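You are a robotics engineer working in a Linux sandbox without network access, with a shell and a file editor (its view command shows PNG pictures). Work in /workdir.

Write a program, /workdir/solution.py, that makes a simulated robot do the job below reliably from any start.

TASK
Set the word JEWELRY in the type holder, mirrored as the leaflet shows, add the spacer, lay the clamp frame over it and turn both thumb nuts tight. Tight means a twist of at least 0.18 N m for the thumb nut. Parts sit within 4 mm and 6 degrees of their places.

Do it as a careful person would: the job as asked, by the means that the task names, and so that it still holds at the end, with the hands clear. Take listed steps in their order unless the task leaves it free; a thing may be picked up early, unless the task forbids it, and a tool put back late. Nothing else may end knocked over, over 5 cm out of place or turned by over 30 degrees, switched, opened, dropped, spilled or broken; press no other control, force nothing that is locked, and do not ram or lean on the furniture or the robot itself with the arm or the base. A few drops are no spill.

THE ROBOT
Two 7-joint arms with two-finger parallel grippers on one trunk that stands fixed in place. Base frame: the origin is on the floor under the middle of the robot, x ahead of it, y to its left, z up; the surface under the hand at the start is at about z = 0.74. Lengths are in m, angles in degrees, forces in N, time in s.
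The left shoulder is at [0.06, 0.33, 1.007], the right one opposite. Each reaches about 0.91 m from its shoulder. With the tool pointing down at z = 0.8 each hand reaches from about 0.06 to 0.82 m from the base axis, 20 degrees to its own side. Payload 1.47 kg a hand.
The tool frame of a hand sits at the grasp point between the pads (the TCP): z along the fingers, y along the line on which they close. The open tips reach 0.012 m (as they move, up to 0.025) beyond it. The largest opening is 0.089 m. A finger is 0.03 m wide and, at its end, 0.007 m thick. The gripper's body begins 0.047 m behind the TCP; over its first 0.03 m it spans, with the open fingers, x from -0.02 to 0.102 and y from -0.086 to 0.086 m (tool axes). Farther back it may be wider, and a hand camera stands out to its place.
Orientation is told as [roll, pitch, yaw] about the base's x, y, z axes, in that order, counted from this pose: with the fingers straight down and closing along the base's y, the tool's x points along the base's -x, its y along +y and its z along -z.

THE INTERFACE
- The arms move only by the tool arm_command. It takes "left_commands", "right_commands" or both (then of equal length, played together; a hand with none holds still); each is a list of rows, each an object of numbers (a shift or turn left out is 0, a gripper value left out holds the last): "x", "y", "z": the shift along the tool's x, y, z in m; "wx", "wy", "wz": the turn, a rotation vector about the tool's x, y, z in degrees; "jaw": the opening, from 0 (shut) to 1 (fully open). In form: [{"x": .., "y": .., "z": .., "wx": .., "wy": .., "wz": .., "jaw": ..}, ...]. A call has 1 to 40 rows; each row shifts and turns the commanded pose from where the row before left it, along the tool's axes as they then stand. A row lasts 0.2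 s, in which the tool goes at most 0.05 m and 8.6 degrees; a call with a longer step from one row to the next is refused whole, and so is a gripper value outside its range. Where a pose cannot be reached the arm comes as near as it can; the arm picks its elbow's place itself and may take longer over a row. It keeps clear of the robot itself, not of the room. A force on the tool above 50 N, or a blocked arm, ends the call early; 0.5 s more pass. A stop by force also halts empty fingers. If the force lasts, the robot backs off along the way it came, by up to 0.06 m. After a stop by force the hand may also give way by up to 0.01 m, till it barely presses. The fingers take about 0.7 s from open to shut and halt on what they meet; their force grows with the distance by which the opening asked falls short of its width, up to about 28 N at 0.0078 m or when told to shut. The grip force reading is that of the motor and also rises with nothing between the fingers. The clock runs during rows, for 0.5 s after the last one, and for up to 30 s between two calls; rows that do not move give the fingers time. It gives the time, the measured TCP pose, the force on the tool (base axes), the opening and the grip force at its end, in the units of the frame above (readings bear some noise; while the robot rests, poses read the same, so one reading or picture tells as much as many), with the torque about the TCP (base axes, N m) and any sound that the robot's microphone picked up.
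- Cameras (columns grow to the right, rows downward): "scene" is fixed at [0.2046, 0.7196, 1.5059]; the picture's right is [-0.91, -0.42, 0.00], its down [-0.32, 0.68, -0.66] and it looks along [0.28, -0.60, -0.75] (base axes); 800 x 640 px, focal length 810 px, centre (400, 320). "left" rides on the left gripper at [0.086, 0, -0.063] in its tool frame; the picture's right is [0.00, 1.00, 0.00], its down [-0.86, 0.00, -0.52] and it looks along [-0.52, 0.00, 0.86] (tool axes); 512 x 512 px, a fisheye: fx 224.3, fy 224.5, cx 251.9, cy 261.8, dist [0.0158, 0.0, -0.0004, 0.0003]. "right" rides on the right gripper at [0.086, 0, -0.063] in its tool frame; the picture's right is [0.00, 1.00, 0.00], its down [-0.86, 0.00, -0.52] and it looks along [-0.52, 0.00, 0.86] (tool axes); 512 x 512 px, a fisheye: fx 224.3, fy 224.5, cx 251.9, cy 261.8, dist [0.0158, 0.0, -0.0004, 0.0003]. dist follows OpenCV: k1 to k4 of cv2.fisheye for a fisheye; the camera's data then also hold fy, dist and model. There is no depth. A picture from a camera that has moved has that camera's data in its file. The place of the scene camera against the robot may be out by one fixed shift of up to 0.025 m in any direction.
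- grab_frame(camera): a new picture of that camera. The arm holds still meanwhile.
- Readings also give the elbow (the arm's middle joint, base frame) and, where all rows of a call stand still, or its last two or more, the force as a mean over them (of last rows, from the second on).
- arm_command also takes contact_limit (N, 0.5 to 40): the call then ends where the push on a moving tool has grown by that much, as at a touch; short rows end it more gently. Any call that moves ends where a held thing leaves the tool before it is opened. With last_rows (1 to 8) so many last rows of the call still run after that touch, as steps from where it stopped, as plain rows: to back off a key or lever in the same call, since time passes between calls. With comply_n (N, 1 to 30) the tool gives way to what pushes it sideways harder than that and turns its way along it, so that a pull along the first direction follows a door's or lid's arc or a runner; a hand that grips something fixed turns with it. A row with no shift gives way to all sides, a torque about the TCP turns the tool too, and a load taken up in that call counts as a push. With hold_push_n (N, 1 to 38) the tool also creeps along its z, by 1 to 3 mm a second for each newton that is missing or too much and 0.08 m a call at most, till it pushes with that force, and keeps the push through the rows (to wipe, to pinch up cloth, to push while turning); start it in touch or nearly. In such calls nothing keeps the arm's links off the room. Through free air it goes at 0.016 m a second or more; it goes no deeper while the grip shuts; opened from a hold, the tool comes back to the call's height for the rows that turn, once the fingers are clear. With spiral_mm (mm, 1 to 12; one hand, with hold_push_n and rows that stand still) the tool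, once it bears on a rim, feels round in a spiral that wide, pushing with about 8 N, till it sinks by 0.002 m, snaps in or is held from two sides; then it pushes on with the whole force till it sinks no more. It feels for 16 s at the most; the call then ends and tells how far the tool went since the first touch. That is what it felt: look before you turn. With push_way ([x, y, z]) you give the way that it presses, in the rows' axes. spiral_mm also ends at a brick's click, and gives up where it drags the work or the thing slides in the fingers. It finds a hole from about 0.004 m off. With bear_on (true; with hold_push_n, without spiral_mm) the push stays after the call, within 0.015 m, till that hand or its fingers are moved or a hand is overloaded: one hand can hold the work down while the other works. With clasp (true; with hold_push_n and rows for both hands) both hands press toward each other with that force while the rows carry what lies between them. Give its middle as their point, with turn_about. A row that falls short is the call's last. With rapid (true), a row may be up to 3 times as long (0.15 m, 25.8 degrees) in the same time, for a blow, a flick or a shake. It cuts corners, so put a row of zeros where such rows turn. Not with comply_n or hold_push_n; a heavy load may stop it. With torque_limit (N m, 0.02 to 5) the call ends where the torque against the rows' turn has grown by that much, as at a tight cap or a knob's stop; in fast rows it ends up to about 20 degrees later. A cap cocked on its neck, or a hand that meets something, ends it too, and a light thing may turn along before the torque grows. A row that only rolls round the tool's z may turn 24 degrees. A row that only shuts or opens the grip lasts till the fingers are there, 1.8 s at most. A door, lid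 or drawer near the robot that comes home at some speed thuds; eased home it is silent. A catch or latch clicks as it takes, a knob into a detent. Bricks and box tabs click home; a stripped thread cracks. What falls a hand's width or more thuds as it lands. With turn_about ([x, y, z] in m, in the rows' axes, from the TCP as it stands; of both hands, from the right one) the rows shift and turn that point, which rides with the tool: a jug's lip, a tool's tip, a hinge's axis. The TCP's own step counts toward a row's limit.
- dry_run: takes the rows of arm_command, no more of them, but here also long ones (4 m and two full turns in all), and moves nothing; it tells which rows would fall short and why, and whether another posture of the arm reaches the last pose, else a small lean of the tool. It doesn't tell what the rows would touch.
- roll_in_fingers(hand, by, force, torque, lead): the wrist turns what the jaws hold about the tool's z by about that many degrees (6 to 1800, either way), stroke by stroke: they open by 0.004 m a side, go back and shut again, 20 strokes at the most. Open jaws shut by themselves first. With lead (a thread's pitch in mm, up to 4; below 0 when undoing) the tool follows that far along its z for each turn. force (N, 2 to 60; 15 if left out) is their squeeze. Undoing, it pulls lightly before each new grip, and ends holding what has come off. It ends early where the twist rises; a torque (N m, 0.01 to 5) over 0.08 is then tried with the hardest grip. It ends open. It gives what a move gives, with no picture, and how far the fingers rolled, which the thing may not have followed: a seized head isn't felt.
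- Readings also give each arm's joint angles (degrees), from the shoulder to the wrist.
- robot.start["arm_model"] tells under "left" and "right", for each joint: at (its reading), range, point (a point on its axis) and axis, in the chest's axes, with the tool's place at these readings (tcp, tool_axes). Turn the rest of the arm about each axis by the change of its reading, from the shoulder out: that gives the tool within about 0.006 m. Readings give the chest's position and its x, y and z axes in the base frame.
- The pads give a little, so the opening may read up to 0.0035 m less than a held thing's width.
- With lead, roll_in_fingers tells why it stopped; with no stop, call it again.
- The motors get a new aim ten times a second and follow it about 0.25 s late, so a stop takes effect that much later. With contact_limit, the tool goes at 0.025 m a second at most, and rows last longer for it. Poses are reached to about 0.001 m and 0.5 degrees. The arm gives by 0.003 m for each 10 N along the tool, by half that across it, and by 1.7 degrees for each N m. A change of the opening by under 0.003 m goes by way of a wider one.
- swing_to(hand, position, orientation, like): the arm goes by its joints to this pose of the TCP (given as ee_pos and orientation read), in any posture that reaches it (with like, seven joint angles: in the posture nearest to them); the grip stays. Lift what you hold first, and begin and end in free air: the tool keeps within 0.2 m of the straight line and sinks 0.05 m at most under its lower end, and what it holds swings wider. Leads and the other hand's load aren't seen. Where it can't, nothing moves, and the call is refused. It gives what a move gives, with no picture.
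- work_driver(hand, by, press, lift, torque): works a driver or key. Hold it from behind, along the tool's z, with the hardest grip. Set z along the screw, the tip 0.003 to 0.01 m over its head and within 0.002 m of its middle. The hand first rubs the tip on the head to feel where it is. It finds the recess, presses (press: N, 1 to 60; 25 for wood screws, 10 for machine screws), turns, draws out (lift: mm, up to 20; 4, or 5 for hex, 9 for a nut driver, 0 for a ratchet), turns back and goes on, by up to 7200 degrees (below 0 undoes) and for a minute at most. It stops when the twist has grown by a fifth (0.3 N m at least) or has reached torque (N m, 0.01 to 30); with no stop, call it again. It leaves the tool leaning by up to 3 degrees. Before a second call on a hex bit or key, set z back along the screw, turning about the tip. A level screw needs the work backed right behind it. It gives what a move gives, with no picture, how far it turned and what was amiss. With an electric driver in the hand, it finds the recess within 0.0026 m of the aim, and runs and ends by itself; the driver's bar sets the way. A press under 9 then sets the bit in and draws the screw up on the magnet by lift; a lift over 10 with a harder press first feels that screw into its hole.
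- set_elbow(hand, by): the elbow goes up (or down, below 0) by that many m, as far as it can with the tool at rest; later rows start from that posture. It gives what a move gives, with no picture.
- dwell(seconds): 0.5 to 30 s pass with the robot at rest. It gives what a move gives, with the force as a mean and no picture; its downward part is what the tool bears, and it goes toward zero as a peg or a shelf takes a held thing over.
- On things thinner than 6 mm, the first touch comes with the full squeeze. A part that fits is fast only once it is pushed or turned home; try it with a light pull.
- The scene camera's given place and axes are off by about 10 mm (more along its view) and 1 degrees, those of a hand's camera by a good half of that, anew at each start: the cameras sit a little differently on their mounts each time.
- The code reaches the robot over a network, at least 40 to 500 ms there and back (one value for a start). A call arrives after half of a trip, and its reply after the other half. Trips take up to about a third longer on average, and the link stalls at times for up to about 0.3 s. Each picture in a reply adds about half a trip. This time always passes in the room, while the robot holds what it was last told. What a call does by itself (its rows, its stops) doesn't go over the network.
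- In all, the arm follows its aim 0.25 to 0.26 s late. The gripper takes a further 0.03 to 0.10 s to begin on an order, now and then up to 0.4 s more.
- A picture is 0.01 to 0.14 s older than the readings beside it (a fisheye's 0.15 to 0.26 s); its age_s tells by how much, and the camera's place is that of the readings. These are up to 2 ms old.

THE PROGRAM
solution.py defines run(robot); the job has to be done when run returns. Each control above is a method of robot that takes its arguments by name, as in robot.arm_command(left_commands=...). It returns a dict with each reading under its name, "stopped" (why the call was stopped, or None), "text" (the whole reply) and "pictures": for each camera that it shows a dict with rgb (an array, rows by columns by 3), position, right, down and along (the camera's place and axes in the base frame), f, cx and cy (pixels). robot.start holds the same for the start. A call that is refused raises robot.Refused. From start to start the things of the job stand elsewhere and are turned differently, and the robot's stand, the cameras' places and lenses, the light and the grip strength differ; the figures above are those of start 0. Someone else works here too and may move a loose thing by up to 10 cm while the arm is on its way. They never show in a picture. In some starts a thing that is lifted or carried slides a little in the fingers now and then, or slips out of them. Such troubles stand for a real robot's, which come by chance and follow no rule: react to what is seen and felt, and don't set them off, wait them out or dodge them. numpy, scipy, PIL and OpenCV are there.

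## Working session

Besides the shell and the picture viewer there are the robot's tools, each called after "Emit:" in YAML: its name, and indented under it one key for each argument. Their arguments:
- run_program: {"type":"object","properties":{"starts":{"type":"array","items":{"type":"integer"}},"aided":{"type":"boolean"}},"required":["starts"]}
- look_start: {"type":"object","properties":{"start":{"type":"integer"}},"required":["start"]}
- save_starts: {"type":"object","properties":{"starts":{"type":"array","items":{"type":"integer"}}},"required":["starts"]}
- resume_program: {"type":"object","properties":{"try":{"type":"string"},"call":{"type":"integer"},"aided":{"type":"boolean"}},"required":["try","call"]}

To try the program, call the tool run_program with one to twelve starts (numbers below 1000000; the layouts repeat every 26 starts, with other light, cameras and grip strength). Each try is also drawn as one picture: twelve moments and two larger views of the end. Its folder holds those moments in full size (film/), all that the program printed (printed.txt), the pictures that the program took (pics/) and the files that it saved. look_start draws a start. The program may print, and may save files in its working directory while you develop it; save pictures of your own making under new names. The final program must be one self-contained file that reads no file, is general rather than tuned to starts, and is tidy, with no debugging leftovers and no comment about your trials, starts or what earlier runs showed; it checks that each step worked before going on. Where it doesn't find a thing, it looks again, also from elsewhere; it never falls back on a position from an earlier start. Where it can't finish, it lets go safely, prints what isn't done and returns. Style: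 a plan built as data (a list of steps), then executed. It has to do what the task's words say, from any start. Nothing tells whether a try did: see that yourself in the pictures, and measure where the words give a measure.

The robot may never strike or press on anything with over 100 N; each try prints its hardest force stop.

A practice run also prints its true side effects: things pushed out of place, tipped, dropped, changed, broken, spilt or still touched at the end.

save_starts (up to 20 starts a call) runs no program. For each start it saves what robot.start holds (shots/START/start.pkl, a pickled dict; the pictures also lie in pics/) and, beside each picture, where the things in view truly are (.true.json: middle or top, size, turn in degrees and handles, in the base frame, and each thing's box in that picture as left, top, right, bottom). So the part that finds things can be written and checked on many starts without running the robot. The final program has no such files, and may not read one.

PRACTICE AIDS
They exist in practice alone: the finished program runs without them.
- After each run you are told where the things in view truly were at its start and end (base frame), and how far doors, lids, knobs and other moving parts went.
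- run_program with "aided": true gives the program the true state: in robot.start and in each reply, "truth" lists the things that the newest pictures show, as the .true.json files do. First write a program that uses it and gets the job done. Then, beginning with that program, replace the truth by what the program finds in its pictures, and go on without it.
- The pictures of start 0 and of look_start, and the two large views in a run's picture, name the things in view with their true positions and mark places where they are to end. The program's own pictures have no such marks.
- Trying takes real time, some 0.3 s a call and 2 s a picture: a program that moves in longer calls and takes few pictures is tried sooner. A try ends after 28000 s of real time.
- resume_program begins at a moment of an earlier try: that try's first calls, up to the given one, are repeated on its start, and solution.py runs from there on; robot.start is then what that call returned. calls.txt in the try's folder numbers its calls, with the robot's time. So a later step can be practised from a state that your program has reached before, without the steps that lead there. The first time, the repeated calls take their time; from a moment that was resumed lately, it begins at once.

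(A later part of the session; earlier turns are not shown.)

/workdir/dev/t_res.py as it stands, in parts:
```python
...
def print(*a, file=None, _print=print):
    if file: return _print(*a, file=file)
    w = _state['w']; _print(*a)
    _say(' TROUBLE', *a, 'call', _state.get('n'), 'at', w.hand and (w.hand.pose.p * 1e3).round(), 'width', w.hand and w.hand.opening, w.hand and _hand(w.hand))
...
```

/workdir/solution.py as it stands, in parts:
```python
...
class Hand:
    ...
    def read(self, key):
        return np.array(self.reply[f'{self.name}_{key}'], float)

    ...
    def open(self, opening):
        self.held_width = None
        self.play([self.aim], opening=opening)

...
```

View /tmp/a.png

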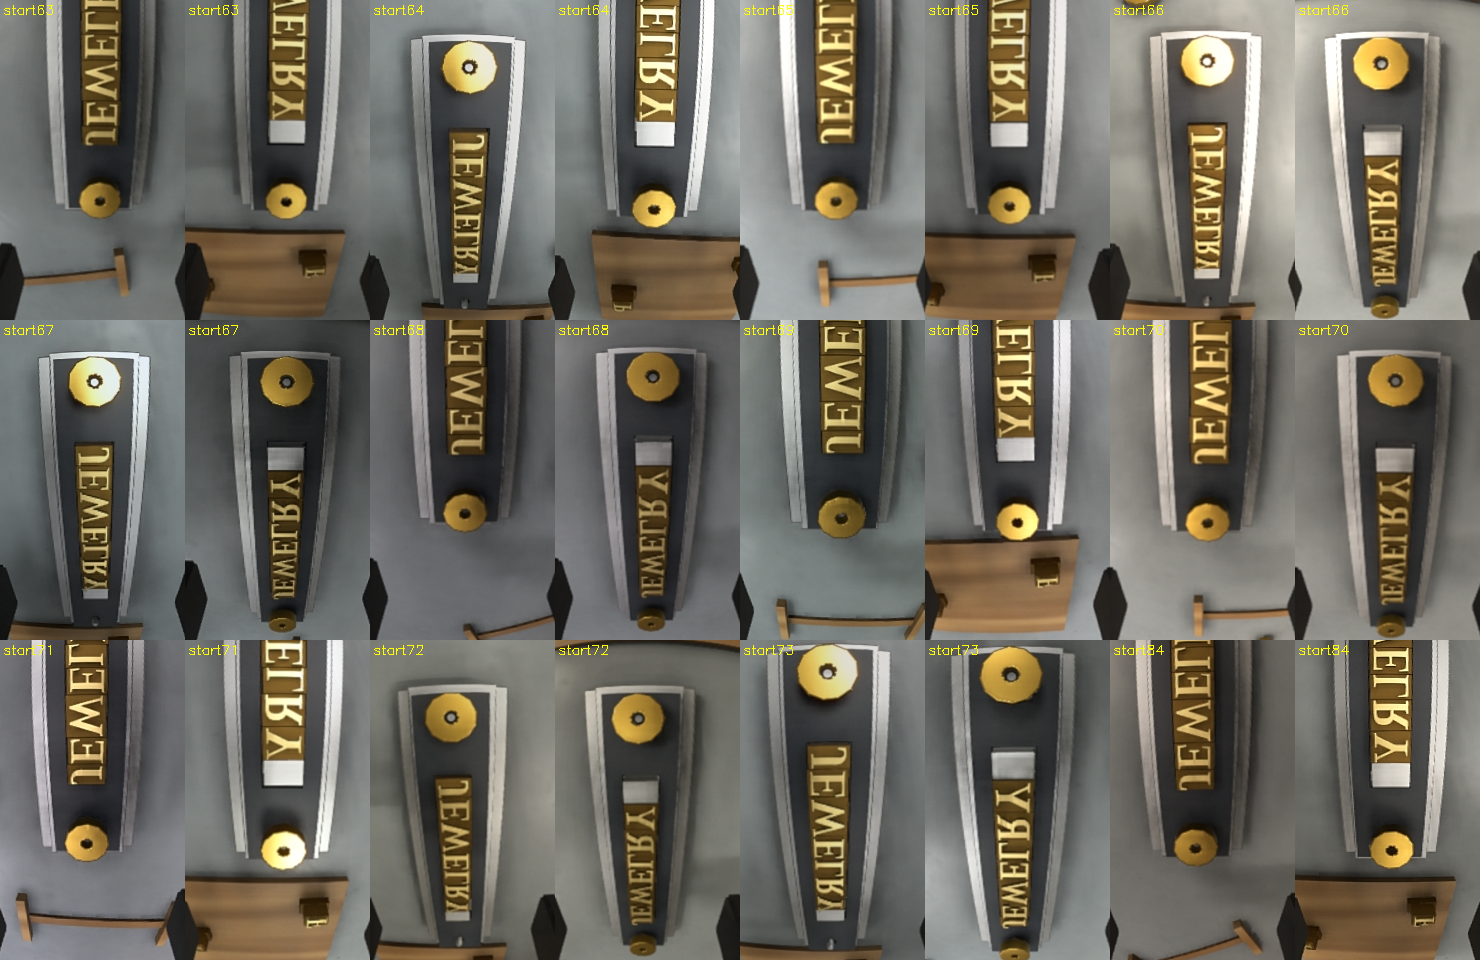

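```bash
cd /workdir && ls -la solution.py && python3 -c "import ast;ast.parse(open('solution.py').read());print('parses')" && md5sum solution.py && find / -name 'solution*.py' -path '*032*' 2>/dev/null | head -3 | xargs -r md5sum; grep -nE "open\(|truth|pickle|imwrite|np\.save|np\.load" solution.py | head; wc -l solution.py
```

```text
-rw-r--r-- 1 agent agent 84561 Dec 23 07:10 solution.py
parses
39babebb9240c53221d8182483177554  solution.py
39babebb9240c53221d8182483177554  /workdir/runs/032_start84/solution.py
39babebb9240c53221d8182483177554  /workdir/runs/032_start71/solution.py
39babebb9240c53221d8182483177554  /workdir/runs/032_start70/solution.py
1134:    def open(self, opening):
1140:        self.open(0)
1470:            hand.open(grip.opening)
1501:        hand.open(max(self.grip.opening, hand.opening + 4 * MM))
1561:            hand.open(self.grip.opening)
1708 solution.py
```

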